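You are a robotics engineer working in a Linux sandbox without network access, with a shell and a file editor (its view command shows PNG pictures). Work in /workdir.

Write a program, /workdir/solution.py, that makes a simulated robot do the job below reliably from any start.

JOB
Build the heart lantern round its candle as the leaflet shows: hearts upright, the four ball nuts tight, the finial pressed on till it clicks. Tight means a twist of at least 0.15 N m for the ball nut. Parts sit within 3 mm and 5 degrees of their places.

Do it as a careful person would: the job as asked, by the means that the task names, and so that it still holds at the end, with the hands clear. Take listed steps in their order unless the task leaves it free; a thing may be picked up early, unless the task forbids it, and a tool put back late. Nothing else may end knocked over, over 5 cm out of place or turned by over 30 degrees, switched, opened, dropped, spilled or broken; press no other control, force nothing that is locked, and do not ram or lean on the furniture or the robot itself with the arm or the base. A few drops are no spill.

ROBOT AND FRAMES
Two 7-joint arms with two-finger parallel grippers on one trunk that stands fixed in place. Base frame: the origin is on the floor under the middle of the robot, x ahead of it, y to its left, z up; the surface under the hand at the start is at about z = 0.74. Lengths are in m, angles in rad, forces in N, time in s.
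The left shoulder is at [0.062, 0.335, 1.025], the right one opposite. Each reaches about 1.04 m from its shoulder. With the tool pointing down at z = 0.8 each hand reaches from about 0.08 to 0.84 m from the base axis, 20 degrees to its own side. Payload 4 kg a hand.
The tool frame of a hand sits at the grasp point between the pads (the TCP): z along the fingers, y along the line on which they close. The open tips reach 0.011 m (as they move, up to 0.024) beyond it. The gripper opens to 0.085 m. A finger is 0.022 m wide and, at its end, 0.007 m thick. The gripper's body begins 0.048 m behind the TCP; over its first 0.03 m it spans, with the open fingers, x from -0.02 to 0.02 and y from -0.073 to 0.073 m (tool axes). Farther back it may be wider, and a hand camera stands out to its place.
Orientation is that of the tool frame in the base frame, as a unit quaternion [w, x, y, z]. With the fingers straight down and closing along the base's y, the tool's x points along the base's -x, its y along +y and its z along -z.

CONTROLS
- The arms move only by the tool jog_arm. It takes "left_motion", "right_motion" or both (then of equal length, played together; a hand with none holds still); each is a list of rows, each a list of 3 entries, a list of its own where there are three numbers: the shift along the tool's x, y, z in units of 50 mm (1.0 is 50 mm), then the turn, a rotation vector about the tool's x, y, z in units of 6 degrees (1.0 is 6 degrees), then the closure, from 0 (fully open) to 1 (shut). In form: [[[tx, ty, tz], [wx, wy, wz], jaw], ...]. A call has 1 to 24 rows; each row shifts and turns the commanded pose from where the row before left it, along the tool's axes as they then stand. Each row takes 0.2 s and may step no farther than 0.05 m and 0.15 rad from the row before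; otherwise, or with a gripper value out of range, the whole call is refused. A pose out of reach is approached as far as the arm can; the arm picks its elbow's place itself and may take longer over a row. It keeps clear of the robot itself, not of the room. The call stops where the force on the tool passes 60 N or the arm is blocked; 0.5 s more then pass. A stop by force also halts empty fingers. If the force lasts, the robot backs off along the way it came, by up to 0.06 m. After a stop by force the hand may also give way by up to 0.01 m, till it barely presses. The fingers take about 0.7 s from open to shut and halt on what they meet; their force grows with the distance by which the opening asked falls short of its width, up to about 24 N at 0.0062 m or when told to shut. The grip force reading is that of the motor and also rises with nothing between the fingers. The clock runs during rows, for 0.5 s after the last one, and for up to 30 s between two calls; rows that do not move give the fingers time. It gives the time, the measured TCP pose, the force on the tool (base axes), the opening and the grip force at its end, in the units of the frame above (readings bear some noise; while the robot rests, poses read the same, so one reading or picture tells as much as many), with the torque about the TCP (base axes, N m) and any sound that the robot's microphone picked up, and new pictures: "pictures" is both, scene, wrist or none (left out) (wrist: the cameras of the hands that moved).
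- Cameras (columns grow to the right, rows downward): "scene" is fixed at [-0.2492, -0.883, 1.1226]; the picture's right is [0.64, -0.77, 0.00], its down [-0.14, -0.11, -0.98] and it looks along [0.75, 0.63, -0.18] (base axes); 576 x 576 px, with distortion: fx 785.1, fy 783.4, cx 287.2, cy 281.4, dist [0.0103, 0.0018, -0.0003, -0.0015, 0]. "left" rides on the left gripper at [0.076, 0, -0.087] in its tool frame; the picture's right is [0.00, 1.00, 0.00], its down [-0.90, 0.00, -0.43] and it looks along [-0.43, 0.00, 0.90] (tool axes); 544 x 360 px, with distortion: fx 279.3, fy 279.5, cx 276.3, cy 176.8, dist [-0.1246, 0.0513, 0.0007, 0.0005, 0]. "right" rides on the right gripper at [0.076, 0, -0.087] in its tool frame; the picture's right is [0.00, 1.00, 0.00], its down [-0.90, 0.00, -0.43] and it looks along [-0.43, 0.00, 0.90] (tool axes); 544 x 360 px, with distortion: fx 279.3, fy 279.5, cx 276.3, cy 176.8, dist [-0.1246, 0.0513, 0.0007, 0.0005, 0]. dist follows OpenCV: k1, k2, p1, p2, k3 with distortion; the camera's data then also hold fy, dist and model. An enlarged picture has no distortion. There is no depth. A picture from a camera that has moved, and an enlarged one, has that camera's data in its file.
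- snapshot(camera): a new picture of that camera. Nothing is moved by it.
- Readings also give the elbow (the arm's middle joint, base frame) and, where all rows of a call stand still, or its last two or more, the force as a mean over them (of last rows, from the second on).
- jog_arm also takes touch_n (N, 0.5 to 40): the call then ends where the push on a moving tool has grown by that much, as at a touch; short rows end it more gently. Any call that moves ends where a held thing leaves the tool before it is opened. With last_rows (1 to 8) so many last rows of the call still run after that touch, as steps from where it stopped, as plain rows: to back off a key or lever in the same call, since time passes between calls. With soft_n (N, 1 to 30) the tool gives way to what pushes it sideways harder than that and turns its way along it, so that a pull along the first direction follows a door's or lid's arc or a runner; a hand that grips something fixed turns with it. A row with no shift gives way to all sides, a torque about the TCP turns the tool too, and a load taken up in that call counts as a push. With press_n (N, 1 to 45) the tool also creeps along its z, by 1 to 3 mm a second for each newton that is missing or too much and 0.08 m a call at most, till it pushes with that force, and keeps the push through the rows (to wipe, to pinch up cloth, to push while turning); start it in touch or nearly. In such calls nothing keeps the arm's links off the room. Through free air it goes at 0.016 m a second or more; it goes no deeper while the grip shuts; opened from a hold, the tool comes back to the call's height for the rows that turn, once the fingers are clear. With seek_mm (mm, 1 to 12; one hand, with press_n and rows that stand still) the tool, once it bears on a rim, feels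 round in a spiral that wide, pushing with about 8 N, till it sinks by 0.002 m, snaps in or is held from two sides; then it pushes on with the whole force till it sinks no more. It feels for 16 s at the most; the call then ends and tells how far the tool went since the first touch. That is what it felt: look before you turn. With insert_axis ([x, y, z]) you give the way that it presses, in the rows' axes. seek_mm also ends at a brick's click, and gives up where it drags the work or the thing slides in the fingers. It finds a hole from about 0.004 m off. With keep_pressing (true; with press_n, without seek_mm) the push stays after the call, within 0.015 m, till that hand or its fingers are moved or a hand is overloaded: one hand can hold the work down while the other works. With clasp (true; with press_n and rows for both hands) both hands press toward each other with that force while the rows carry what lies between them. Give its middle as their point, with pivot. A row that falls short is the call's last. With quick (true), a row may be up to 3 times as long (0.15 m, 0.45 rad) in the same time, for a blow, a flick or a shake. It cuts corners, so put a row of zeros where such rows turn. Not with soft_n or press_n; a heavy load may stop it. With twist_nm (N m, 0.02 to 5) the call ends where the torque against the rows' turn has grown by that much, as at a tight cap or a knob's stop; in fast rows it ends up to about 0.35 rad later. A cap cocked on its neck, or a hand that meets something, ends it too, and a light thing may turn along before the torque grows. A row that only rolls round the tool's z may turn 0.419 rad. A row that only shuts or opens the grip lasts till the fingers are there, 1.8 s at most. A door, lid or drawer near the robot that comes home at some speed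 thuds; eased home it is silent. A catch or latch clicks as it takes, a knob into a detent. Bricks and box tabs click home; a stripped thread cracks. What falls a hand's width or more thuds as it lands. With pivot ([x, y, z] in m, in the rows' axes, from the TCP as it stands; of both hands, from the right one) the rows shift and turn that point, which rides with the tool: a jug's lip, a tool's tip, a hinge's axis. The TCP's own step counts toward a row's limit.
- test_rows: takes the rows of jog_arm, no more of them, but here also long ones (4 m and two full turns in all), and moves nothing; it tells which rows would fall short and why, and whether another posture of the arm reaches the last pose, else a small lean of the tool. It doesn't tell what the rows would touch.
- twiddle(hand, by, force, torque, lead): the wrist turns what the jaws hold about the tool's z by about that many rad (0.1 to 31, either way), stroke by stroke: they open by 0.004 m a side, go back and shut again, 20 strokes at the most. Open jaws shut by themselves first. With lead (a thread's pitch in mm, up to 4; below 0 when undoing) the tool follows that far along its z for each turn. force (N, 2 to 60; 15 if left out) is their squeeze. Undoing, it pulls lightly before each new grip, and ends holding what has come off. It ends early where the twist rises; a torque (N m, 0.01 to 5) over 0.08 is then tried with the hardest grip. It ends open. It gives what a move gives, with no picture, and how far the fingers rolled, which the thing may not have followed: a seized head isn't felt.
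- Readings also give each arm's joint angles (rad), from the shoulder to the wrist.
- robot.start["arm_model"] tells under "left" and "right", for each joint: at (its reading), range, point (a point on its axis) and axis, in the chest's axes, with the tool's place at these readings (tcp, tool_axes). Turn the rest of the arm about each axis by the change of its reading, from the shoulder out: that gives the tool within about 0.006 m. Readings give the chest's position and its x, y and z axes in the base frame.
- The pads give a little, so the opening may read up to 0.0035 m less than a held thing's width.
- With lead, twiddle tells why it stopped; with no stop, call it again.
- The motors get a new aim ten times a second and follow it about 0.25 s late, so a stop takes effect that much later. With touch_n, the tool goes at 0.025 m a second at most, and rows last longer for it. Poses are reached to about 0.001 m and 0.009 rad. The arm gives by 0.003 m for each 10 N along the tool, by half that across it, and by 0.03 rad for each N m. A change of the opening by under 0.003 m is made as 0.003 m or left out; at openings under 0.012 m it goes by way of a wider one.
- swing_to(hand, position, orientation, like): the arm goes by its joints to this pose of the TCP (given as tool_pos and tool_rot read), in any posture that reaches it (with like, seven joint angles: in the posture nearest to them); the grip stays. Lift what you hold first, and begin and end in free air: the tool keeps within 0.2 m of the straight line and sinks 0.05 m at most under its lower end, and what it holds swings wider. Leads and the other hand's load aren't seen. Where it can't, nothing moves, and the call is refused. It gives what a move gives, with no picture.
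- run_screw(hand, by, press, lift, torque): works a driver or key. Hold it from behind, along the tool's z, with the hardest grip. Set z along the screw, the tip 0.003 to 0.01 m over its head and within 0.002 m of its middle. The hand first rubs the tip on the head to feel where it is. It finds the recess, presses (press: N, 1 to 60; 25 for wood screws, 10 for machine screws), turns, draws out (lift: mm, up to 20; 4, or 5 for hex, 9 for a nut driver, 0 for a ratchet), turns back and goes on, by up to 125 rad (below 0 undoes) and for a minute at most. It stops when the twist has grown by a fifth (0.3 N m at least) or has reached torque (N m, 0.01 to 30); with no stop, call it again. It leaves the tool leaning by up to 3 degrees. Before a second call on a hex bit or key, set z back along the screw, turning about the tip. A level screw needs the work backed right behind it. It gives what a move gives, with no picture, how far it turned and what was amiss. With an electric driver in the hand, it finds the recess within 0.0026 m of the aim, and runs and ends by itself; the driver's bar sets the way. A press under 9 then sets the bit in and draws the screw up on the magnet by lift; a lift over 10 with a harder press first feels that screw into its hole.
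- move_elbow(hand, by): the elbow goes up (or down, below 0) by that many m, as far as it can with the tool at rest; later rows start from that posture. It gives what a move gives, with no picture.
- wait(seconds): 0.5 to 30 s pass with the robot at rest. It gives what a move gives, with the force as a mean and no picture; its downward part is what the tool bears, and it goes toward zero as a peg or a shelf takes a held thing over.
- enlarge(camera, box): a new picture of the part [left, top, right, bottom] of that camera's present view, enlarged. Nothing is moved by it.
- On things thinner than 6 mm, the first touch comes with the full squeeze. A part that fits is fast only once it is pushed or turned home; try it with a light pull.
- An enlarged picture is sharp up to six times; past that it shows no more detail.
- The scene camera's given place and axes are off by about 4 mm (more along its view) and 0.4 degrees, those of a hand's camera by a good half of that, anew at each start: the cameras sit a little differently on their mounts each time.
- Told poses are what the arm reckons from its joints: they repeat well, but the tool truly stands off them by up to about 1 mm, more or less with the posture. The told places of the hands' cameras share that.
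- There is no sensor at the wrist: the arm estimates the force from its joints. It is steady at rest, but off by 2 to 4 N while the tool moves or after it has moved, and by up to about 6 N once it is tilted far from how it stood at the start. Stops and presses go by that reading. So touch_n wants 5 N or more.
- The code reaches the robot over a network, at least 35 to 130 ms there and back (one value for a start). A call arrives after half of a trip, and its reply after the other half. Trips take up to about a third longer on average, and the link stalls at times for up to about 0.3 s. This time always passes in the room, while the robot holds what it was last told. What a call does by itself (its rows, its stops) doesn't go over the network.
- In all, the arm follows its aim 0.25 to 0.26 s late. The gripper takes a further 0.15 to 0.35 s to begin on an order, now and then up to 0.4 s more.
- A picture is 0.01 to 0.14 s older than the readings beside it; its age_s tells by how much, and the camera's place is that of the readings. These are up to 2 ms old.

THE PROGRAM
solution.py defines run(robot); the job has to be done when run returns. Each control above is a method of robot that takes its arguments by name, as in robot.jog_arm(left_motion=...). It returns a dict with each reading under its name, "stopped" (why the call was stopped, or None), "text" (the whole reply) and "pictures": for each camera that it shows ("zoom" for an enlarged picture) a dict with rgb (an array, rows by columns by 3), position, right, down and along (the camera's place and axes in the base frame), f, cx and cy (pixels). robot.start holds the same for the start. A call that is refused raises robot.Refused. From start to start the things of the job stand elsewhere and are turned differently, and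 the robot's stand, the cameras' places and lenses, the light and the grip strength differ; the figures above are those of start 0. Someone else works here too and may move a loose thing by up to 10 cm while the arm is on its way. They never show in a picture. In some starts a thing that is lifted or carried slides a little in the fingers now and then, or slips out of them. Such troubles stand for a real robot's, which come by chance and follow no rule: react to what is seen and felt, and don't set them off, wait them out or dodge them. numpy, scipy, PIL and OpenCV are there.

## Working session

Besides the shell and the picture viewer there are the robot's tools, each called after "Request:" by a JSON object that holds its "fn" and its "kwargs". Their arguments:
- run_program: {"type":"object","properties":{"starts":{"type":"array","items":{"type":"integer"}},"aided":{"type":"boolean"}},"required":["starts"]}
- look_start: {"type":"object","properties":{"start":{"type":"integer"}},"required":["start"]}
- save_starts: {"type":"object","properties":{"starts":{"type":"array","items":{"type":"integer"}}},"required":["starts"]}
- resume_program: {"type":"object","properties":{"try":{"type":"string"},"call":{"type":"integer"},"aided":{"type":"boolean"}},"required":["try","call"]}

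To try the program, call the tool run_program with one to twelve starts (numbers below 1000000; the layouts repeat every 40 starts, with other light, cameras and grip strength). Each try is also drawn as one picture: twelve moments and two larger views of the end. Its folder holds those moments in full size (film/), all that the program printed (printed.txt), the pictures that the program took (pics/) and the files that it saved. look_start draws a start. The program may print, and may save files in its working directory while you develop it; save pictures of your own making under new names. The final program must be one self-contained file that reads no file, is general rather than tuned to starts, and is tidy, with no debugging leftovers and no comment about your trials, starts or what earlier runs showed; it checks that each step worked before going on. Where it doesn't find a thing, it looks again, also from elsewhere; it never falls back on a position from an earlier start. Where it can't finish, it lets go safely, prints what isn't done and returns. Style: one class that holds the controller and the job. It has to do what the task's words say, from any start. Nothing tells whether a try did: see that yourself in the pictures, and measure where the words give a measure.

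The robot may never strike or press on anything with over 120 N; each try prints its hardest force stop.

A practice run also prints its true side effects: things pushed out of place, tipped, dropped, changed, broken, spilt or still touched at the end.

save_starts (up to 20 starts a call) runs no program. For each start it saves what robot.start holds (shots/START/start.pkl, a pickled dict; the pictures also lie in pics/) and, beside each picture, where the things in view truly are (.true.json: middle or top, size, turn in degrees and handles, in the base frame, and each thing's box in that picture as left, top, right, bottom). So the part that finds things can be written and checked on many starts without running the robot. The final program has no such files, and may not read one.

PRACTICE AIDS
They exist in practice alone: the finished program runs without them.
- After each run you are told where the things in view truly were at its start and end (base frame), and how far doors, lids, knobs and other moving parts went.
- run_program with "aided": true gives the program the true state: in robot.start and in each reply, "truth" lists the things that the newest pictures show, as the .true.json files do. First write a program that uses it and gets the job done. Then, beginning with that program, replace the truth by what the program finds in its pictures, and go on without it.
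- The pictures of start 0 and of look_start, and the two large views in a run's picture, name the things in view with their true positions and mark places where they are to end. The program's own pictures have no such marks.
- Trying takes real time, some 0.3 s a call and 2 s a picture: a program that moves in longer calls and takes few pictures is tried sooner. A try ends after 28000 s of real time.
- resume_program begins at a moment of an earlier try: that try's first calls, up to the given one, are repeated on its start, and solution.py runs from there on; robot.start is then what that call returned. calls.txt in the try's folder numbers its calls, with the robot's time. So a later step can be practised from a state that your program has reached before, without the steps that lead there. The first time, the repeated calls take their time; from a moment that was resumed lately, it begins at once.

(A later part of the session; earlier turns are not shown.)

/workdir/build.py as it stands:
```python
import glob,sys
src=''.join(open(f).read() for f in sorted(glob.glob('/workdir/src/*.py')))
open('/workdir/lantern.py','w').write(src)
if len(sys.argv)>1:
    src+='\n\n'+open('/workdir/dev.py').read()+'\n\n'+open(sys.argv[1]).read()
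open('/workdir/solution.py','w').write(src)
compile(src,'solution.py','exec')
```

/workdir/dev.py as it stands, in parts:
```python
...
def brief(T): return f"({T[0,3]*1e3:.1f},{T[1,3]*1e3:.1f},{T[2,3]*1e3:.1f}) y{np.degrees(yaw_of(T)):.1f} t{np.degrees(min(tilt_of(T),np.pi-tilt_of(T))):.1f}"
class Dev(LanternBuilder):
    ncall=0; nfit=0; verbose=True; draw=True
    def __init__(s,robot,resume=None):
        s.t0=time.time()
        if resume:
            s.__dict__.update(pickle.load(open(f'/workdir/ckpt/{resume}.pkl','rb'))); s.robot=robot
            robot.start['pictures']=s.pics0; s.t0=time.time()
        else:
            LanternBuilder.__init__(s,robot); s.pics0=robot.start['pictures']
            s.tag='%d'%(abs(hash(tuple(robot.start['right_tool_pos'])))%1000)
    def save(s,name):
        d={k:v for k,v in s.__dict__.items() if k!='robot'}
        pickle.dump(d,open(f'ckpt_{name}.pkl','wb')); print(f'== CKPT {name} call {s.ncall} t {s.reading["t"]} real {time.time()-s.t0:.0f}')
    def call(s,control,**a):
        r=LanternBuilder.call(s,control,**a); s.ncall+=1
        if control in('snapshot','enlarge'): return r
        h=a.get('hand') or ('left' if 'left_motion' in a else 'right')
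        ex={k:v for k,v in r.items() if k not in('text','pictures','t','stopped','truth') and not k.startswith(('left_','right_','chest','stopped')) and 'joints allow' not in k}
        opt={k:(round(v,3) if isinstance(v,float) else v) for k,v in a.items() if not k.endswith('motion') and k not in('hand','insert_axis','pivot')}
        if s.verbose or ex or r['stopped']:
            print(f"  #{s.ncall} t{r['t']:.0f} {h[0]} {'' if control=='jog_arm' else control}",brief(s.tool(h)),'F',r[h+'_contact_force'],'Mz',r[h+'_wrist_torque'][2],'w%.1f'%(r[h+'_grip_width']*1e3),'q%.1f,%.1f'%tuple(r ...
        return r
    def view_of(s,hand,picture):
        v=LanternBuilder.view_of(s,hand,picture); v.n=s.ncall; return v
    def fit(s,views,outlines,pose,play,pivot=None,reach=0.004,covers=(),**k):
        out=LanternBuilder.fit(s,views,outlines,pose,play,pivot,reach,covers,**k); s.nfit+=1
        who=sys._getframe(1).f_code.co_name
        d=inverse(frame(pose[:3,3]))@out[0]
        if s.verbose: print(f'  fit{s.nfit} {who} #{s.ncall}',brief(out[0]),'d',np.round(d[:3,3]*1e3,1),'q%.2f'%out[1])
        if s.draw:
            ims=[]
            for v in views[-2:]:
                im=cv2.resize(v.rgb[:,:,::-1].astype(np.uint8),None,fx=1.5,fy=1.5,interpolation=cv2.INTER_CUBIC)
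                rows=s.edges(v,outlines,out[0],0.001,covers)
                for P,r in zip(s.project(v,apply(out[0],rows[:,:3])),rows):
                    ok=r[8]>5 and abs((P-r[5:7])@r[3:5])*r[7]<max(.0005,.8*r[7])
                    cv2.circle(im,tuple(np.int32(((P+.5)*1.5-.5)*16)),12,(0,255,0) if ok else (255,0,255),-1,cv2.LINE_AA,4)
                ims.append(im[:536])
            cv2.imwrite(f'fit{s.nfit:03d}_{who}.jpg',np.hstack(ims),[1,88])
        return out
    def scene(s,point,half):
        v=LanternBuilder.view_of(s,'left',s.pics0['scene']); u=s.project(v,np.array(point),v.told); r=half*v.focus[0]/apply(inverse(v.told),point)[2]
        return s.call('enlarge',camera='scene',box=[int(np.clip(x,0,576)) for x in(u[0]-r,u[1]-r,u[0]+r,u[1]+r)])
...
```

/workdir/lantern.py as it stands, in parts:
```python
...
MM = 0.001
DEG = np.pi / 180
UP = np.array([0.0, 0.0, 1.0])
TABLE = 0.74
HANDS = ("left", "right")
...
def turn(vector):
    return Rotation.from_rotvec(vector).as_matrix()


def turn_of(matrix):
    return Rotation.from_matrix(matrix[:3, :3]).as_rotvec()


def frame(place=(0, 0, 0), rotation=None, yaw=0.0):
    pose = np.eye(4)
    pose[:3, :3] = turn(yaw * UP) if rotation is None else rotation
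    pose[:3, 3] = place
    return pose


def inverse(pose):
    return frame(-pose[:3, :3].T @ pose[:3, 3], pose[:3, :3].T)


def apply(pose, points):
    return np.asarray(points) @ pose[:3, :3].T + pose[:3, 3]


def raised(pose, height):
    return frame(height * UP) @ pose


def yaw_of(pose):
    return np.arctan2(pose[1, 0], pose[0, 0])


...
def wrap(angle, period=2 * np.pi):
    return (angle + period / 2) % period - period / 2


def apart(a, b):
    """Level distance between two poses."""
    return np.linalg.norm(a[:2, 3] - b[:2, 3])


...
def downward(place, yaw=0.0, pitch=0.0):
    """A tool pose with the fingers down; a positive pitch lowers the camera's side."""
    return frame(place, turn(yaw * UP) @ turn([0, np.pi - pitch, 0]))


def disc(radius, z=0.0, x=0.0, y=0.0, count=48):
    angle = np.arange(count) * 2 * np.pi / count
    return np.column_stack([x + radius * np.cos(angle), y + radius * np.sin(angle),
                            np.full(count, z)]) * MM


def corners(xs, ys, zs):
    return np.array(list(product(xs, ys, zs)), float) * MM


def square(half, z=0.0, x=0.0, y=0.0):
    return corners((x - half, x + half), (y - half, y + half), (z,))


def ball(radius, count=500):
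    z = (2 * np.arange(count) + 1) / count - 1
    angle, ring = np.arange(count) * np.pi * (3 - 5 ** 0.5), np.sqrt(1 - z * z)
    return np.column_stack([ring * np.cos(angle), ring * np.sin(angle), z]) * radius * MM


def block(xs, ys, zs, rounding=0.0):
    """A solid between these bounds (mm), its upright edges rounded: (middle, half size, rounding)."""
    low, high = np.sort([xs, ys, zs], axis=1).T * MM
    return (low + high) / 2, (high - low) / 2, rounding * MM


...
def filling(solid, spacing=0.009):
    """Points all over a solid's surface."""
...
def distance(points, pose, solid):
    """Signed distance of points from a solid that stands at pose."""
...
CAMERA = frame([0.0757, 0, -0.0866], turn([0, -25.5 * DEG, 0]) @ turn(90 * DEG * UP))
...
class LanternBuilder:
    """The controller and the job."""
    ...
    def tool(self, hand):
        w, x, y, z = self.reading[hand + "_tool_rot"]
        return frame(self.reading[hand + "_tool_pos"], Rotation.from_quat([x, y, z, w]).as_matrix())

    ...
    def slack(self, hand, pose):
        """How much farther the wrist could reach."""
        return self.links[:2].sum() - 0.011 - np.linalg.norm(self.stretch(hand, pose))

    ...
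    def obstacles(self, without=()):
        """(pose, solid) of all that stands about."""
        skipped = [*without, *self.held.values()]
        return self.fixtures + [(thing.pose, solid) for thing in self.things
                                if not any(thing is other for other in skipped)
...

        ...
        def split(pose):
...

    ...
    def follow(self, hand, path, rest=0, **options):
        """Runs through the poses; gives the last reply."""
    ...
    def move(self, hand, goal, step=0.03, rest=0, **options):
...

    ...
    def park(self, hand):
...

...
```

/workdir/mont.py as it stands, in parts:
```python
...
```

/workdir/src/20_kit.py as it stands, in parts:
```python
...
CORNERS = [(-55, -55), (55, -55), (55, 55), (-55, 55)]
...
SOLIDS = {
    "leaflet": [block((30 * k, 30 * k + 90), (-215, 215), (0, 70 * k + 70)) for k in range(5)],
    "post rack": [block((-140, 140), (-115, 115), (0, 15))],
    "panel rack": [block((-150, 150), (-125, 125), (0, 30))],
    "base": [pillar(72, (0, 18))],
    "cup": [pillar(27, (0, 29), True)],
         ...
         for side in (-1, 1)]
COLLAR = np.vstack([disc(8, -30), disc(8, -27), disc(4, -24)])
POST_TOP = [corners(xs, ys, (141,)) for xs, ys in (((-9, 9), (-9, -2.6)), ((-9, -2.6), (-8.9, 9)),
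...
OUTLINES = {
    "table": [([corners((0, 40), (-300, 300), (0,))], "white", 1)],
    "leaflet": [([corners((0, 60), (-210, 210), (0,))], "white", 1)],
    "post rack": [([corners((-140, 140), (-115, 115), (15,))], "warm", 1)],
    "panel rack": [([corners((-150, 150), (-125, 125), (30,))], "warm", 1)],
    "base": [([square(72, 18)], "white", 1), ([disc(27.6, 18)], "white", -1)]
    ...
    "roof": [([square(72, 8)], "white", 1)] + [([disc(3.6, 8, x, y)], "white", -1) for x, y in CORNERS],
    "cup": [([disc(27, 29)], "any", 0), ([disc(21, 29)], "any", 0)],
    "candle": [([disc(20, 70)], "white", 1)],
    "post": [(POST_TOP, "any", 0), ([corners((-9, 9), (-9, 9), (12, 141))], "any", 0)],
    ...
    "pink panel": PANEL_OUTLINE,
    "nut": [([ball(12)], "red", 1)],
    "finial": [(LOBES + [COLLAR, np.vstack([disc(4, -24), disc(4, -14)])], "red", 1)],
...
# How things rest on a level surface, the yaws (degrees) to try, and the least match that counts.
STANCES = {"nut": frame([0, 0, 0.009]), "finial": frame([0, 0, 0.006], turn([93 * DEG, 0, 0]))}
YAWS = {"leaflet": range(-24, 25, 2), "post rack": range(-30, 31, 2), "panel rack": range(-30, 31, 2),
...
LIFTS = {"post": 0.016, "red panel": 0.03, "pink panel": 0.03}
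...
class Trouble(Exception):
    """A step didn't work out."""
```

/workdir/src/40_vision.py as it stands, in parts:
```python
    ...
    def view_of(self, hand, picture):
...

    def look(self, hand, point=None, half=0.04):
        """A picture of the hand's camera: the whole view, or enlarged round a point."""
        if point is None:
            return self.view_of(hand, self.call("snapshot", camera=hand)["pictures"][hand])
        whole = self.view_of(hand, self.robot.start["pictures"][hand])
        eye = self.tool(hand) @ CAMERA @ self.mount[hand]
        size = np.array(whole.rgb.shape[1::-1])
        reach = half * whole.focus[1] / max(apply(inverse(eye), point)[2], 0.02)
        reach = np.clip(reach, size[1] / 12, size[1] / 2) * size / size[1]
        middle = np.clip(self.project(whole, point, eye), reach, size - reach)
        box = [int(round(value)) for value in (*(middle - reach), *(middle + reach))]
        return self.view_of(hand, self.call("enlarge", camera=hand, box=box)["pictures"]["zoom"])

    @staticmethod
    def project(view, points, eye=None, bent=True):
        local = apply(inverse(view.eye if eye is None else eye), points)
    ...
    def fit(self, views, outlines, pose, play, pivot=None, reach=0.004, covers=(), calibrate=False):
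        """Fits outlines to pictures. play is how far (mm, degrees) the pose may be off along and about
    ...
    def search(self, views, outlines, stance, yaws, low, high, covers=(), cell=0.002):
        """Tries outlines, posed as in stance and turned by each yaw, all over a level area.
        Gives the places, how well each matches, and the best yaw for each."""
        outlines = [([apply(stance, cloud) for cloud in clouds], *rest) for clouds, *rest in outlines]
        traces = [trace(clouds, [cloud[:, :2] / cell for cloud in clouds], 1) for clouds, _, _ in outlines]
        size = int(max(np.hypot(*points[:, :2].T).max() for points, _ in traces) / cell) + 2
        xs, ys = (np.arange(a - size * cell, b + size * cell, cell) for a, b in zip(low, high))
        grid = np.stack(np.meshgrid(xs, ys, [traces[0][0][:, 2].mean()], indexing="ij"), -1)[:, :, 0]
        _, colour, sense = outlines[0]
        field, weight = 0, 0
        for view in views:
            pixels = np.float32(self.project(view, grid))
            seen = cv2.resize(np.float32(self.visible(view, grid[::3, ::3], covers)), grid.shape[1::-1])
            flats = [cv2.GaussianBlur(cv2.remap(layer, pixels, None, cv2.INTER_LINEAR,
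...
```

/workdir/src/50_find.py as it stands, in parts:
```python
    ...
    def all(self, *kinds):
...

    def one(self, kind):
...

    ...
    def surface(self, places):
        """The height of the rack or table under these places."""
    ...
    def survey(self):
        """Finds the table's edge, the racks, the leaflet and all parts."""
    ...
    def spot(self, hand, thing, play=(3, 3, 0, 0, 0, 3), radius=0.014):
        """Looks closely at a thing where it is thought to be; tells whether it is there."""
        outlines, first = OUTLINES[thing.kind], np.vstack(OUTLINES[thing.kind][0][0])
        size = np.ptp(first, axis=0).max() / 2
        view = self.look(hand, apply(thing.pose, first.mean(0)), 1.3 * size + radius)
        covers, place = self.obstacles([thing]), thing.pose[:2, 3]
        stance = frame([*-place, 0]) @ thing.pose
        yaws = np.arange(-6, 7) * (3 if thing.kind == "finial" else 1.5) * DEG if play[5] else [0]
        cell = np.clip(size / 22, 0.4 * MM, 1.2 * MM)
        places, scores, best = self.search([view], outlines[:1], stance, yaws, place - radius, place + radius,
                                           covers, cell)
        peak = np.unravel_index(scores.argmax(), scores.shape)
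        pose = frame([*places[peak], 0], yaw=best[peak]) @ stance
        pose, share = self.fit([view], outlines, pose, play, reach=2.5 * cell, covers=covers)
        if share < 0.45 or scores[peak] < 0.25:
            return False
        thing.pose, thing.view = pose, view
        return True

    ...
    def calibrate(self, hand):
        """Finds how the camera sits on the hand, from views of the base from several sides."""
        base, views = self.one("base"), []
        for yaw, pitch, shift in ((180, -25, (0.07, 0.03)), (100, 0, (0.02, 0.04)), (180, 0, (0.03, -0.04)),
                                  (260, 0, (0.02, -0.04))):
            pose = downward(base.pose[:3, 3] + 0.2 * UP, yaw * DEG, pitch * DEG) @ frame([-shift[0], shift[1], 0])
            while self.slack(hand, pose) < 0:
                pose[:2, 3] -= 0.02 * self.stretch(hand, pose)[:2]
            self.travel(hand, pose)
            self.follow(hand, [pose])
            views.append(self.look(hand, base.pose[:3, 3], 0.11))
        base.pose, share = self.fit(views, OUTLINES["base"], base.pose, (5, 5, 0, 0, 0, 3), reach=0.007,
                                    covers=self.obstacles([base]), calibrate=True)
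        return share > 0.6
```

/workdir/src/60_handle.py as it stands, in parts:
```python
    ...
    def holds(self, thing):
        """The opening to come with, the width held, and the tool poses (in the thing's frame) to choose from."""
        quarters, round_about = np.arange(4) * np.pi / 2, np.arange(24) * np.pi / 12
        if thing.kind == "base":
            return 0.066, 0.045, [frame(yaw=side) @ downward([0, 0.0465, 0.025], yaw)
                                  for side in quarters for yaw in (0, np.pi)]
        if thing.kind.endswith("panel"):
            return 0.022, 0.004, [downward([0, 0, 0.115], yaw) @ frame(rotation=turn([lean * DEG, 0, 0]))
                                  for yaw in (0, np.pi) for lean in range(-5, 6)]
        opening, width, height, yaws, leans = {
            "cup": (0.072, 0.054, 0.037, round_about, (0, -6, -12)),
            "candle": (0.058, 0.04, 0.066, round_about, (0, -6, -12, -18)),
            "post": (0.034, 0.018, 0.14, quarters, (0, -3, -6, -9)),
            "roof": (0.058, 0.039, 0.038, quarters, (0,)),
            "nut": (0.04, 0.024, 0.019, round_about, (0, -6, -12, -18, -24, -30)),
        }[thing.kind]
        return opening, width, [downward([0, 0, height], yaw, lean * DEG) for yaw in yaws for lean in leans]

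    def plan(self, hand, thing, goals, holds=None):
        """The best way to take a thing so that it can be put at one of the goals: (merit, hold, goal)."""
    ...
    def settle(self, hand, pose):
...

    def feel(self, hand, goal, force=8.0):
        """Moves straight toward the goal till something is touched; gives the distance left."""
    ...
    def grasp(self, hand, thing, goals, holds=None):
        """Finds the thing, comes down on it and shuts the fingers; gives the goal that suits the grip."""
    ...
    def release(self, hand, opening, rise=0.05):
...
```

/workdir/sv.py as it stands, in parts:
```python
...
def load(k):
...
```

View /workdir/v/a.png

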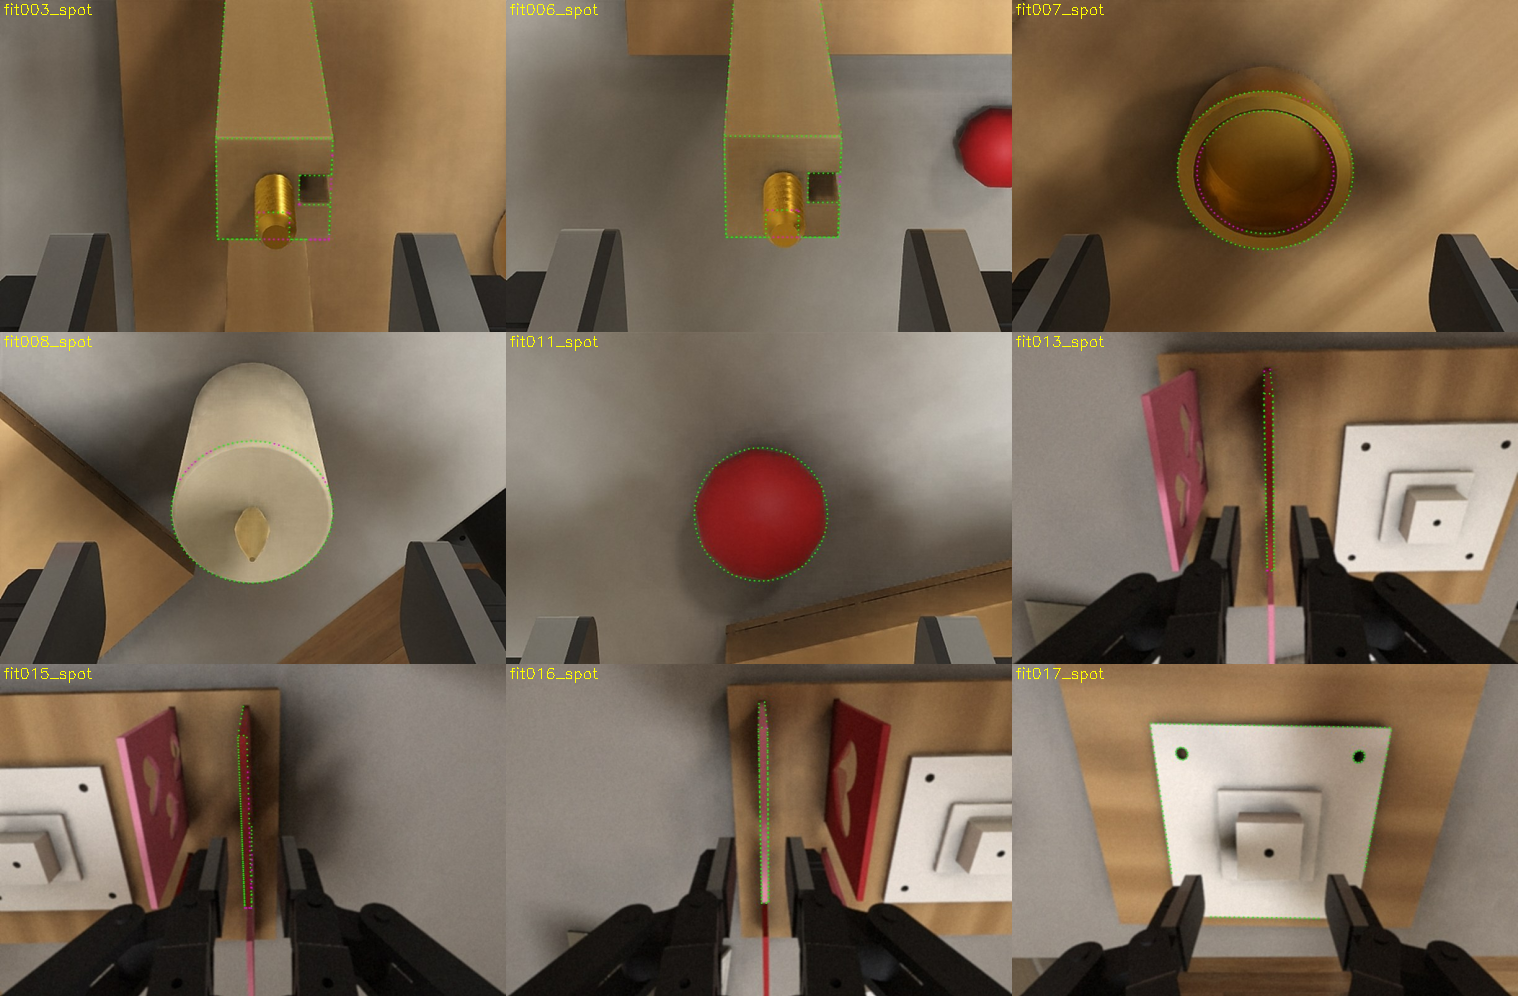

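```bash
cd /workdir && python3 - <<'EOF'
s=open('src/20_kit.py').read()
s=s.replace('"leaflet": [block((30 * k, 30 * k + 90), (-215, 215), (0, 70 * k + 70)) for k in range(5)]','"leaflet": [block((-3, 40), (-215, 215), (0, 303))]')
s=s.replace('''"leaflet": [([corners((0, 60), (-210, 210), (0,))], "white", 1)]''','''"leaflet": [([corners((0, 60), (-210, 210), (0,)) @ LEAN], "white", 1)]''')
s=s.replace('COLLAR = np','LEAN = turn([0, 31 * DEG, 0])\nCOLLAR = np')
s=s.replace('STANCES = {"nut"','STANCES = {"leaflet": frame(rotation=LEAN), "nut"')
s=s.replace('([disc(21, 29)], "any", 0)]','([disc(21.6, 29)], "any", 0)]')
s=s.replace('"candle": [([disc(20, 70)], "white", 1)]','"candle": [([disc(20, 70)], "white", 1), ([np.vstack([disc(20), disc(20, 70)])], "any", 0)]')
s=s.replace('ball(12)], "red"','ball(11.8)], "red"')
open('src/20_kit.py','w').write(s)
s=open('src/40_vision.py').read()
s=s.replace('''        outlines = [([apply(stance, cloud) for cloud in clouds], *rest) for clouds, *rest in outlines]
''','''        outlines = [([apply(stance, cloud) for cloud in clouds], *rest) for clouds, *rest in outlines
                    if rest[0] == outlines[0][1]]
''')
s=s.replace('''        if point is None:
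            return self.view_of(hand, self.call("snapshot", camera=hand)["pictures"][hand])
''','''        if point is None:
            return self.view_of(hand, self.call("snapshot", camera=hand)["pictures"][hand])
''')
open('src/40_vision.py','w').write(s)
s=open('src/50_find.py').read()
s=s.replace('''        covers, place = self.obstacles([thing]), thing.pose[:2, 3]
''','''        self.aim[hand] = view.tool
        covers, place = self.obstacles([thing]), thing.pose[:2, 3]
''')
open('src/50_find.py','w').write(s)
s=open('src/60_handle.py').read()
s=s.replace("return 0.066, 0.045, [frame(yaw=side) @ downward([0, 0.0465, 0.025], yaw)","return 0.066, 0.0467, [frame(yaw=side) @ downward([0, 0.0486, 0.028], yaw)")
s+='''
    def lift(self, hand):
        """Draws the held thing straight up out of its seat."""
        thing = self.held[hand]
        self.move(hand, raised(self.aim[hand], LIFTS.get(thing.kind, 0.012)), step=0.006)

    def carry(self, hand, pose):
        """Brings the held thing to a pose."""
        self.settle(hand, pose @ inverse(self.held[hand].grip))

    def inspect(self, hand):
        """Finds how the held thing lies in the fingers; gives its pose."""
        thing = self.held[hand]
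        cloud = apply(self.tool(hand) @ thing.grip, np.vstack([np.vstack(part[0]) for part in OUTLINES[thing.kind]]))
        view = self.look_at(hand, cloud)
        pose, share = self.fit([view], OUTLINES[thing.kind], view.tool @ thing.grip, (3, 0.7, 3, 0.7, 4, 0.7),
                               view.tool, 0.003)
        if share < 0.4:
            raise Trouble(f"the {thing.kind} isn't seen in the fingers")
        thing.grip, self.aim[hand] = inverse(view.tool) @ pose, view.tool
        return pose

    def set_down(self, hand, goal):
        """Stands the held thing on a surface."""
        thing = self.held[hand]
        self.carry(hand, raised(goal, 0.015))
        self.inspect(hand)
        self.move(hand, raised(goal, 0.008) @ inverse(thing.grip))
        self.feel(hand, raised(goal, -0.006) @ inverse(thing.grip), 5)
        thing.pose = goal
        self.release(hand, self.holds(thing)[0])

    def line_up(self, hand, goal, tolerance):
        """Moves the held thing till the pictures show it at the goal."""
        for _ in range(5):
            error = inverse(goal) @ self.inspect(hand)
            if np.hypot(*error[:2, 3]) < tolerance and np.linalg.norm(turn_of(error)) < 1.2 * DEG:
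                break
            self.move(hand, goal @ inverse(self.held[hand].grip), step=0.005, rest=1)

    def insert(self, hand, seat, depth, force, tolerance):
        """Pushes the held thing into its seat (a pose in the base's frame), which is so deep."""
        thing, base = self.held[hand], self.one("base")
        for _ in range(4):
            self.carry(hand, raised(base.pose @ seat, depth + 0.012))
            self.sight_base(hand)
            goal = base.pose @ seat
            self.line_up(hand, raised(goal, depth + 0.003), tolerance)
            self.feel(hand, raised(goal, -0.006) @ inverse(thing.grip), force)
            if (self.tool(hand) @ thing.grip)[2, 3] < goal[2, 3] + 0.002:
                thing.pose, thing.seat, thing.built = goal, seat, True
                return
            self.move(hand, raised(goal, depth + 0.012) @ inverse(thing.grip), step=0.006)
        raise Trouble(f"the {thing.kind} didn't go into its seat")

    def sight_base(self, hand):
        """Measures where the base stands now, and with it all that is built on it."""
        base, thing = self.one("base"), self.held[hand]
        view = self.look_at(hand, apply(base.pose, square(80, 18)))
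        covers = self.obstacles([base])
        if thing:
            covers += [(view.tool @ thing.grip, solid) for solid in SOLIDS[thing.kind]]
        pose, share = self.fit([view], OUTLINES["base"], base.pose, (4, 4, 0, 0, 0, 3), reach=0.005, covers=covers)
        if share < 0.5:
            raise Trouble("the base isn't where it was")
        self.put_base(pose)
        self.aim[hand] = view.tool

    def put_base(self, pose):
        self.one("base").pose = pose
        for thing in self.things:
            if thing.built:
                thing.pose = pose @ thing.seat
'''
open('src/60_handle.py','w').write(s)
s=open('src/40_vision.py').read()
a=s.index('    def look('); b=s.index('    @staticmethod\n    def project')
s=s[:a]+'''    def look(self, hand):
        return self.view_of(hand, self.call("snapshot", camera=hand)["pictures"][hand])

    def look_at(self, hand, points, margin=0.006):
        """A picture of the hand's camera, enlarged round the points."""
        whole = self.view_of(hand, self.robot.start["pictures"][hand])
        eye = self.tool(hand) @ CAMERA @ self.mount[hand]
        size = np.array(whole.rgb.shape[1::-1])
        around = np.vstack([points + margin * way for way in (*np.eye(3), *-np.eye(3))])
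        pixels = np.clip(self.project(whole, around, eye), 0, size)
        half = np.clip((np.ptp(pixels, axis=0) / size).max(), 1 / 6, 1) * size / 2
        middle = np.clip((pixels.min(0) + pixels.max(0)) / 2, half, size - half)
        box = [int(round(value)) for value in (*(middle - half), *(middle + half))]
        return self.view_of(hand, self.call("enlarge", camera=hand, box=box)["pictures"]["zoom"])

'''+s[b:]
open('src/40_vision.py','w').write(s)
s=open('src/50_find.py').read()
s=s.replace("view = self.look(hand, apply(thing.pose, first.mean(0)), 1.3 * size + radius)","view = self.look_at(hand, apply(thing.pose, first), radius + 0.003)")
s=s.replace("self.look(hand, base.pose[:3, 3], 0.11)","self.look_at(hand, apply(base.pose, square(80, 18)))")
open('src/50_find.py','w').write(s)
EOF
cat > src/70_job.py <<'EOF'

    # ------------------------------------------------------------ the job

    def loose(self):
        return [thing for thing in self.all("cup", "candle", "nut", "finial") if not thing.built]

    def choose_site(self):
        """A place between the racks where both hands reach over the whole lantern."""
        racks = [(rack.pose, SOLIDS[rack.kind][0]) for rack in self.all("post rack", "panel rack")]

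        def merit(site):
            rim = apply(site, filling(SOLIDS["base"][0]))
            room = min(distance(rim, *rack).min() for rack in racks)
            reach = min(self.slack(hand, downward(apply(site, [0.055, y, 0.29])))
                        for hand, y in (("left", -0.055), ("right", 0.055)))
            return 4 * min(room, 0.02) + min(reach, 0.02) - 0.05 * apart(site, self.one("base").pose)

        return max((frame([x, y, TABLE]) for x in max(self.front + 0.08, 0.49) + np.arange(8) * 0.01
                    for y in np.arange(-12, 13) * 0.01), key=merit)

    def drag_path(self, start, goal):
        swing = wrap(yaw_of(goal) - yaw_of(start))
        return [frame(start[:3, 3] + part * (goal[:3, 3] - start[:3, 3]), yaw=yaw_of(start) + part * swing)
                for part in np.linspace(0, 1, 12)]

    def crowding(self, points):
        """How far points lie inside the room that the base needs on its way and at the site."""
        solid = SOLIDS["base"][0]
        points = np.array(points) * [1, 1, 0] + (TABLE + 0.009) * UP
        way = np.min([distance(points, pose, solid) for pose in self.drag_path(self.one("base").pose, self.site)], 0)
        return np.maximum(0.05 - way, 0.075 - distance(points, self.site, solid))

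    def free_place(self, thing):
        """A level place within easy reach of the left hand, with room round it."""
        places = np.array([(x, y, 0) for x in np.arange(self.front + 0.05, 0.66, 0.01)
                           for y in np.arange(0.1, 0.44, 0.01)])
        places[:, 2] = self.surface(places)
        level = np.all([self.surface(places + offset) == places[:, 2] for offset in disc(35, count=8)], 0)
        places = places[level & (self.crowding(places) < -0.02)]
        room = np.min([np.where(distance(places + 0.001 * UP, pose, solid) < 0.0011, 1,
                                distance(places + 0.01 * UP, pose, solid)) if solid[1][0] > 0.1 else
                       distance(places + 0.01 * UP, pose, solid) for pose, solid in self.obstacles([thing])
                       if solid[1][0] < 0.1], 0)
        merit = np.minimum(room, 0.06) - 0.05 * np.linalg.norm(places[:, :2] - [0.52, 0.27], axis=1)
        return frame(places[merit.argmax()])

    def put_aside(self, thing):
        place = self.free_place(thing) @ STANCES.get(thing.kind, frame())
        goals = [place @ frame(yaw=yaw) for yaw in np.arange(12) * np.pi / 6]
        hand = max(HANDS, key=lambda hand: self.plan(hand, thing, goals)[0] + 0.2 * (hand == "left"))
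        self.use(hand)
        goal = self.grasp(hand, thing, goals)
        self.lift(hand)
        self.set_down(hand, goal)

    def use(self, hand):
        self.park("left" if hand == "right" else "right")

    def place_base(self):
        """Slides the base to the site, with one finger in its recess."""
        base = self.one("base")
        self.site = self.choose_site()
        for thing in sorted(self.loose(), key=lambda thing: thing.kind != "candle"):
            if self.crowding([thing.pose[:3, 3]])[0] > 0 and thing.kind != "finial":
                self.put_aside(thing)
        hand = max(HANDS, key=lambda hand: self.plan(hand, base, [self.site])[0])
        self.use(hand)
        self.grasp(hand, base, [self.site])
        path = [pose @ inverse(base.grip) for pose in self.drag_path(base.pose, self.site)]
        self.follow(hand, path)
        self.put_base(self.aim[hand] @ base.grip)
        self.release(hand, 0.066)

    def fit_part(self, hand, thing, seats, depth, force, tolerance):
        base = self.one("base")
        goal = self.grasp(hand, thing, [base.pose @ seat for seat in seats])
        self.lift(hand)
        self.insert(hand, inverse(base.pose) @ goal, depth, force, tolerance)
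        self.release(hand, self.holds(thing)[0])

    def fit_cup(self):
        seats = [frame([0, 0, 0.005], yaw=yaw) for yaw in np.arange(12) * np.pi / 6]
        self.fit_part("left", self.one("cup"), seats, 0.013, 10, 0.0006)

    def fit_candle(self):
        seats = [frame([0, 0, 0.009], yaw=yaw) for yaw in np.arange(12) * np.pi / 6]
        self.fit_part("left", self.one("candle"), seats, 0.025, 10, 0.0007)

    def fit_post(self, corner):
        post = next(post for post in self.all("post") if not post.built)
        seat = frame([*np.array(CORNERS[corner]) * MM, 0.006], yaw=corner * np.pi / 2)
        self.fit_part("left", post, [seat], 0.012, 15, 0.0005)
EOF
python3 - <<'EOF'
s=open('/workdir/src/70_job.py').read()
a=s.index("        room = np.min([np.where"); b=s.index("        merit = np.minimum(room")
s=s[:a]+'''        racks = self.all("post rack", "panel rack")
        room = np.min([distance(places + 0.01 * UP, other.pose, solid) for other in self.things
                       if not any(other is one for one in (thing, *racks)) for solid in SOLIDS[other.kind]], 0)
'''+s[b:]
open('/workdir/src/70_job.py','w').write(s)
EOF
cat > x_a.py <<'EOF'
def run(robot):
    s=Dev(robot); s.verbose=False
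    s.survey()
    print(s.calibrate('left'),brief(s.mount['left']),turn_of(s.mount['left'])/DEG); s.use('right')
    print(s.calibrate('right'),brief(s.mount['right']),turn_of(s.mount['right'])/DEG, brief(s.one('base').pose))
    s.save('cal')
    s.place_base(); print('site',brief(s.site)); s.use('left'); s.save('base')
    s.fit_cup(); s.fit_candle(); s.save('candle'); s.verbose=True
    for c in range(4): s.fit_post(c); s.verbose=False
    s.save('posts')
    s.scene(s.site[:3,3]+0.08*UP,0.12)
EOF
python3 - <<'EOF'
s=open('/workdir/dev.py').read()
s=s.replace("if s.verbose or ex or r['stopped']:","ex={k:v for k,v in ex.items() if not(control=='move_elbow' and 'out of reach' in k)}\n        if r['stopped'] and not getattr(s,'told',0): s.told=1; print(r['stopped'])\n        if s.verbose or ex or r['stopped']:")
s=s.replace("        if s.verbose: print(f'  fit","        if s.verbose or out[1]<0.7: print(f'  fit")
open('/workdir/dev.py','w').write(s)
EOF
python3 build.py x_a.py
```

```text
(no output)
```

Request:
{"fn": "run_program", "kwargs": {"starts": [1]}}

```text
start 1: the program crashed; ended at 199 s after 149 calls; force stops 0; side effects: lantern cup is still touched; picture: runs/010_start1/film.png
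truly, at the start (base frame, m): lantern base middle [0.563, -0.055, 0.749], turned -108.0 degrees; corner post middle [0.651, 0.381, 0.821], turned -91.0 degrees; red heart panel middle [0.679, -0.27, 0.807], turned -93.0 degrees; corner post middle [0.65, 0.323, 0.821], turned -91.0 degrees; pink heart panel middle [0.672, -0.398, 0.807], turned -93.0 degrees; corner post middle [0.648, 0.265, 0.821], turned -91.0 degrees; red heart panel middle [0.617, -0.395, 0.807], turned -93.0 degrees; corner post middle [0.647, 0.207, 0.821], turned -91.0 degrees; pink heart panel middle [0.624, -0.268, 0.807], turned -93.0 degrees; gold candle cup middle [0.554, 0.296, 0.769], turned -91.0 degrees; battery pillar candle middle [0.556, 0.376, 0.799], turned -91.0 degrees; lantern roof middle [0.489, -0.325, 0.787], turned -93.0 degrees; ball nut middle [0.377, 0.24, 0.751], turned 86.0 degrees; ball nut middle [0.657, 0.459, 0.751], turned -107.0 degrees; ball nut middle [0.441, -0.03, 0.751], turned 80.0 degrees; ball nut middle [0.382, 0.05, 0.751], turned 29.0 degrees
truly, at the end (base frame, m): lantern base middle [0.485, -0.005, 0.749], turned -90.0 degrees; corner post middle [0.651, 0.381, 0.821], turned -91.0 degrees; red heart panel middle [0.679, -0.27, 0.807], turned -93.0 degrees; corner post middle [0.65, 0.323, 0.821], turned -91.0 degrees; pink heart panel middle [0.672, -0.398, 0.807], turned -93.0 degrees; corner post middle [0.648, 0.265, 0.821], turned -91.0 degrees; red heart panel middle [0.617, -0.395, 0.807], turned -93.0 degrees; corner post middle [0.647, 0.207, 0.821], turned -91.0 degrees; pink heart panel middle [0.624, -0.268, 0.807], turned -93.0 degrees; gold candle cup middle [0.485, -0.004, 0.783], turned -89.0 degrees; battery pillar candle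 middle [0.556, 0.376, 0.799], turned -91.0 degrees; lantern roof middle [0.489, -0.325, 0.787], turned -93.0 degrees; ball nut middle [0.377, 0.24, 0.751], turned 86.0 degrees; ball nut middle [0.657, 0.459, 0.751], turned -107.0 degrees; ball nut middle [0.464, 0.309, 0.766], turned 110.0 degrees; ball nut middle [0.484, 0.239, 0.766], turned 59.0 degrees
d by as much as was asked; the commanded pose now lies on the row's line, as far along as the tool got
  #75 t114 l  (484.6,239.0,783.2) y-15.3 t0.4 F [3.4, -0.4, 2.1] Mz -0.03 w23.5 q-0.1,-0.1 {'touch_n': 5} STOP 3 (left hand): the force on the tool changed by as much as was asked; the commanded p 
  #92 t135 l  (463.8,309.1,782.8) y-14.9 t3.2 F [1.2, 1.6, -0.3] Mz 0.01 w23.3 q-0.1,0.1 {'touch_n': 5} STOP 3 (left hand): the force on the tool changed by as much as was asked; the commanded p 
site (490.0,-10.0,740.0) y0.0 t0.0
== CKPT base call 104 t 153.8 real 292
  fit11 inspect #120 (490.7,-10.6,760.5) y-0.5 t0.2 d [ 0.1 -0.   0.1] q0.70
  fit12 inspect #122 (491.6,-11.3,761.5) y-0.6 t0.3 d [-0.   0.1 -0. ] q0.70
  #123 t175 l  (493.0,-12.7,782.5) y-45.2 t3.5 F [1.0, 1.5, -0.1] Mz -0.06 w52.3 q-0.2,-0.0 {'touch_n': 10} STOP 5 (left hand): the force on the tool changed by as much as was asked; the commanded p 
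  fit14 inspect #129 (489.6,-9.5,770.7) y-0.6 t0.3 d [ 0.1 -0.2  0.1] q0.70
  #130 t181 l  (491.3,-10.6,781.9) y-45.2 t4.5 F [0.3, 0.8, 2.5] Mz 0.01 w52.1 q-0.2,-0.0 {'touch_n': 10} STOP 7 (left hand): the force on the tool changed by as much as was asked; the commanded p 
  #139 t189 l  (489.0,-8.7,781.9) y-44.9 t4.8 F [0.1, 0.6, -0.1] Mz 0.07 w52.1 q-0.2,-0.0 {'touch_n': 10} STOP 5 (left hand): the force on the tool changed by as much as was asked; the commanded p 
  #148 t197 l  (488.4,-8.0,781.3) y-44.9 t6.4 F [2.5, -1.3, -0.9] Mz 0.06 w52.1 q-0.2,-0.0 {'touch_n': 10} STOP 5 (left hand): the force on the tool changed by as much as was asked; the commanded p 
Traceback (most recent call last):
  File "solution.py", line 1042, in run
    s.fit_cup(); s.fit_candle(); s.save('candle'); s.verbose=True
    ~~~~~~~~~^^
  File "solution.py", line 972, in fit_cup
    self.fit_part("left", self.one("cup"), seats, 0.013, 10, 0.0006)
    ~~~~~~~~~~~~~^^^^^^^^^^^^^^^^^^^^^^^^^^^^^^^^^^^^^^^^^^^^^^^^^^^
  File "solution.py", line 967, in fit_part
    self.insert(hand, inverse(base.pose) @ goal, depth, force, tolerance)
    ~~~~~~~~~~~^^^^^^^^^^^^^^^^^^^^^^^^^^^^^^^^^^^^^^^^^^^^^^^^^^^^^^^^^^
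  File "solution.py", line 871, in insert
    raise Trouble(f"the {thing.kind} didn't go into its seat")
<run_path>.Trouble: the cup didn't go into its seat
```

```bash
cd /workdir && head -8 runs/010_start1/printed.txt | cut -c1-250; ls runs/010_start1; python3 mont.py v/a.png 3 0.62 runs/010_start1/fit0{05,07,08,09,10,11,12,13,14}*.jpg
```

```text
True (-0.8,-1.6,0.8) y0.1 t0.2 [-0.08432099 -0.20813998  0.10019721]
True (1.1,-0.1,1.5) y-0.1 t0.1 [ 0.06551873 -0.07159486 -0.12561905] (562.2,-55.3,740.0) y-18.2 t0.0
== CKPT cal call 57 t 88.2 real 152
stopped in row 3 (left hand): the force on the tool changed by as much as was asked; the commanded pose now lies on the row's line, as far along as the tool got
  #75 t114 l  (484.6,239.0,783.2) y-15.3 t0.4 F [3.4, -0.4, 2.1] Mz -0.03 w23.5 q-0.1,-0.1 {'touch_n': 5} STOP 3 (left hand): the force on the tool changed by as much as was asked; the commanded p 
  #92 t135 l  (463.8,309.1,782.8) y-14.9 t3.2 F [1.2, 1.6, -0.3] Mz 0.01 w23.3 q-0.1,0.1 {'touch_n': 5} STOP 3 (left hand): the force on the tool changed by as much as was asked; the commanded p 
site (490.0,-10.0,740.0) y0.0 t0.0
== CKPT base call 104 t 153.8 real 292
calls.txt
ckpt_base.pkl
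ckpt_cal.pkl
film
film.png
fit001_calibrate.jpg
fit002_calibrate.jpg
fit003_spot.jpg
fit004_inspect.jpg
fit005_spot.jpg
fit006_inspect.jpg
fit007_spot.jpg
fit008_spot.jpg
fit009_sight_base.jpg
fit010_inspect.jpg
fit011_inspect.jpg
fit012_inspect.jpg
fit013_sight_base.jpg
fit014_inspect.jpg
fit015_sight_base.jpg
fit016_inspect.jpg
fit017_inspect.jpg
fit018_sight_base.jpg
fit019_inspect.jpg
fit020_inspect.jpg
pics
printed.txt
solution.py
```

View /workdir/v/a.png

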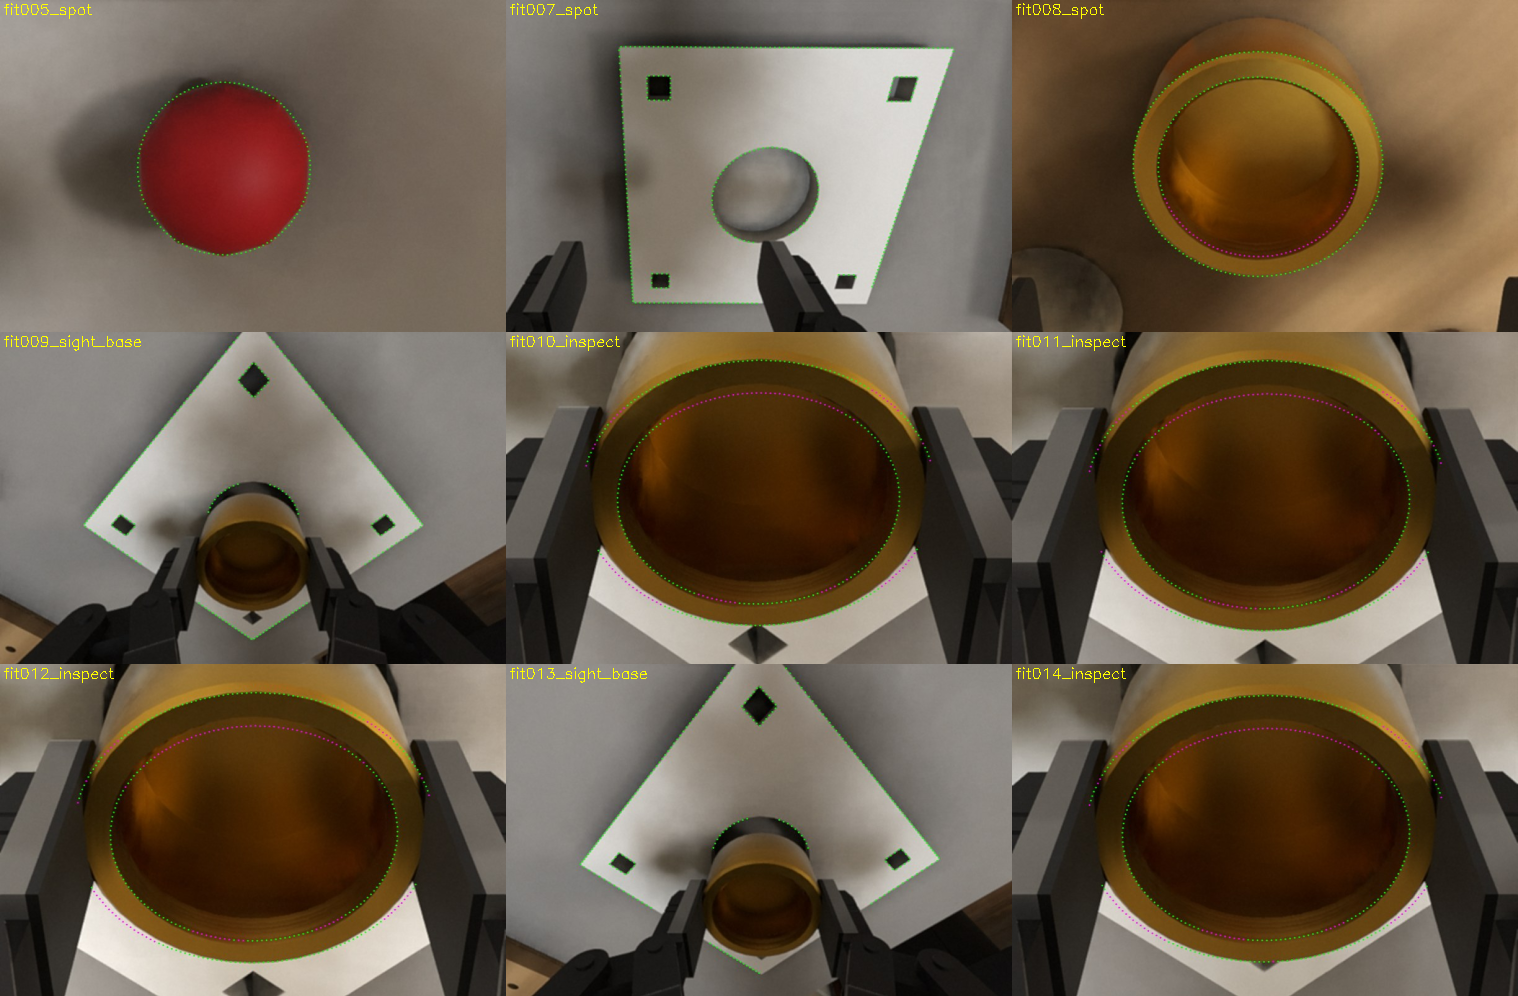

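```bash
cd /workdir && cp runs/010_start1/ckpt_*.pkl ckpt/ && cat >> t3.py <<'EOF'
def cview(run,n,ck,hand='left',width=0.05):
    import pickle,glob
    d=pickle.load(open(ck if '/' in ck else f'runs/{run}/ckpt_{ck}.pkl','rb'))
    s=LanternBuilder.__new__(LanternBuilder); s.__dict__.update(d); s.reading[hand+'_grip_width']=width
    f=glob.glob(f'runs/{run}/pics/{n:03d}_*.png')[0]; p=json.load(open(f[:-4]+'.json')); p['rgb']=cv2.imread(f)[:,:,::-1]
    return s,s.view_of(hand,p)
def polar(v,T,z,r0,r1,res=0.02):
    r=np.arange(r0,r1,res); a=np.arange(0,360,.5)*DEG
    P=np.stack([np.outer(r,np.cos(a)),np.outer(r,np.sin(a)),np.full((len(r),len(a)),z)],-1)*MM
    u=np.float32(LanternBuilder.project(v,apply(T,P))); im=cv2.remap(v.rgb[:,:,::-1].astype(np.uint8),u,None,cv2.INTER_CUBIC)
    for k in range(int(r0)+1,int(r1)+1):
        y=int((k-r0)/res); cv2.line(im,(0,y),(720,y),(255,255,0),1); cv2.putText(im,str(k),(2,y-2),0,.4,(0,255,255))
    return im
EOF
ls runs/010_start1/pics | grep png | tr '\n' ' '; cat > t4b.py <<'EOF'
from t3 import *
s,v=cview('010_start1',109,'base'); T,q=s.fit([v],OUTLINES['cup'],s.one('cup').pose,(3,3,0,0,0,0)); print(T[:3,3],q)
a=polar(v,T,29,19,29)
s,v=cview('009_start9',79,'cal'); T,q=s.fit([v],OUTLINES['candle'],frame([.4295,.0317,.74]),(3,3,0,0,0,0),reach=.002); print(T[:3,3],q)
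b=polar(v,T,70,14,24)
cv2.imwrite('v/a.png',np.hstack([a,b]))
EOF
python3 t4b.py
```

```text
000_left.png 000_right.png 000_scene.png 012_right.png 016_right.png 023_left.png 026_left.png 030_left.png 035_zoom.png 041_zoom.png 045_zoom.png 048_zoom.png 056_zoom.png 061_zoom.png 064_zoom.png 069_zoom.png 078_zoom.png 089_zoom.png 098_zoom.png 109_zoom.png 118_zoom.png 129_zoom.png 140_zoom.png 141_zoom.png 143_zoom.png 145_zoom.png 152_zoom.png 153_zoom.png 159_zoom.png 160_zoom.png 163_zoom.png 169_zoom.png 170_zoom.png 172_zoom.png [0.55208475 0.29520339 0.755     ] 0.0Traceback (most recent call last):
  File "/workdir/t4b.py", line 4, in <module>
    s,v=cview('009_start9',79,'cal'); T,q=s.fit([v],OUTLINES['candle'],frame([.4295,.0317,.74]),(3,3,0,0,0,0),reach=.002); print(T[:3,3],q)
        ~~~~~^^^^^^^^^^^^^^^^^^^^^^^
  File "/workdir/t3.py", line 32, in cview
    f=glob.glob(f'runs/{run}/pics/{n:03d}_*.png')[0]; p=json.load(open(f[:-4]+'.json')); p['rgb']=cv2.imread(f)[:,:,::-1]
      ~~~~~~~~~~~~~~~~~~~~~~~~~~~~~~~~~~~~~~~~~~~^^^
IndexError: list index out of range
```

```bash
cd /workdir && df -h . | tail -1; du -sh runs; python3 - <<'EOF'
s=open('dev.py').read()
s=s.replace("        if control in('snapshot','enlarge'): return r","        if control in('snapshot','enlarge'): s.npic+=1; return r")
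s=s.replace("ncall=0; nfit=0;","ncall=0; nfit=0; npic=0;")
s=s.replace("v.n=s.ncall; return v","v.n=s.ncall; v.npic=s.npic; return v")
s=s.replace("robot.start['pictures']=s.pics0; s.t0=time.time()","robot.start['pictures']=s.pics0; s.t0=time.time(); s.npic=0")
s=s.replace("        who=sys._getframe(1)","""        bare=[{k:x for k,x in vars(v).items() if k not in('rgb','layers')} for v in views]
        with open('fits.pkl','ab') as f: pickle.dump(dict(n=s.nfit,views=bare,outlines=outlines,pose=pose,play=play,pivot=pivot,reach=reach,covers=covers,out=out),f)
        who=sys._getframe(1)""")
s=s.replace("""(r['stopped'] or '')[:110].replace('stopped in row','STOP').replace('the force on the tool changed by as much as was asked; the commanded pose now lies on ','touch ')[:90]""","""(r['stopped'] or '').replace('stopped in row','STOP').replace('the force on the tool changed by as much as was asked','touch').split('; the commanded')[0].replace(' (left hand)','').replace(' (right hand)','')[:200]""")
s=s.replace("        if r['stopped'] and not getattr(s,'told',0): s.told=1; print(r['stopped'])\n","")
s=s.replace("d={k:v for k,v in s.__dict__.items() if k!='robot'}","d={k:v for k,v in s.__dict__.items() if k!='robot'}\n        for t in s.things: t.__dict__.pop('view',None)")
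open('dev.py','w').write(s)
s=open('t3.py').read()
s=s[:s.index('def cview')]+'''def cview(run,k,ck,hand='left',width=0.05):
    """k-th picture taken (1-based)"""
    import pickle,glob
    d=pickle.load(open(ck if '/' in ck else f'runs/{run}/ckpt_{ck}.pkl','rb'))
    s=LanternBuilder.__new__(LanternBuilder); s.__dict__.update(d); s.reading[hand+'_grip_width']=width
    f=pics(run)[k-1]; p=json.load(open(f[:-4]+'.json')); p['rgb']=cv2.imread(f)[:,:,::-1]
    return s,s.view_of(hand,p)
def pics(run):
    import glob
    return sorted([f for f in glob.glob(f'runs/{run}/pics/*.png') if '/000_' not in f],key=lambda f:int(f.split('/')[-1].split('_')[0]))
def fits(run):
    import pickle
    out={}; P=pics(run)
    with open(f'runs/{run}/fits.pkl','rb') as f:
        while True:
            try: d=pickle.load(f)
            except EOFError: return out
            d['files']=[P[v['npic']-1] for v in d['views']]; out[d['n']]=d
def fviews(d): return [SimpleNamespace(**v,rgb=np.float32(cv2.imread(f)[:,:,::-1]),layers={}) for v,f in zip(d['views'],d['files'])]
S=LanternBuilder.__new__(LanternBuilder)
'''+s[s.index('def polar'):]
open('t3.py','w').write(s)
EOF
cat > t4b.py <<'EOF'
from t3 import *
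s,v=cview('010_start1',19,'base',width=.072); T,q=s.fit([v],OUTLINES['cup'],s.one('cup').pose,(3,3,0,0,0,0)); print(T[:3,3],q)
a=polar(v,T,29,19,29)
s,v=cview('009_start9',19,'cal',width=.058); T,q=s.fit([v],OUTLINES['candle'],frame([.4295,.0317,.74]),(3,3,0,0,0,0),reach=.002); print(T[:3,3],q)
b=polar(v,T,70,14,24)
cv2.imwrite('v/a.png',np.hstack([a,b]))
EOF
python3 t4b.py
```

```text
/dev/vda        252G  1.6G   80G   2% /
145M	runs
[0.55415772 0.29573541 0.755     ] 0.8194444444444444
[0.42947264 0.03168475 0.74      ] 0.8425531914893617
```

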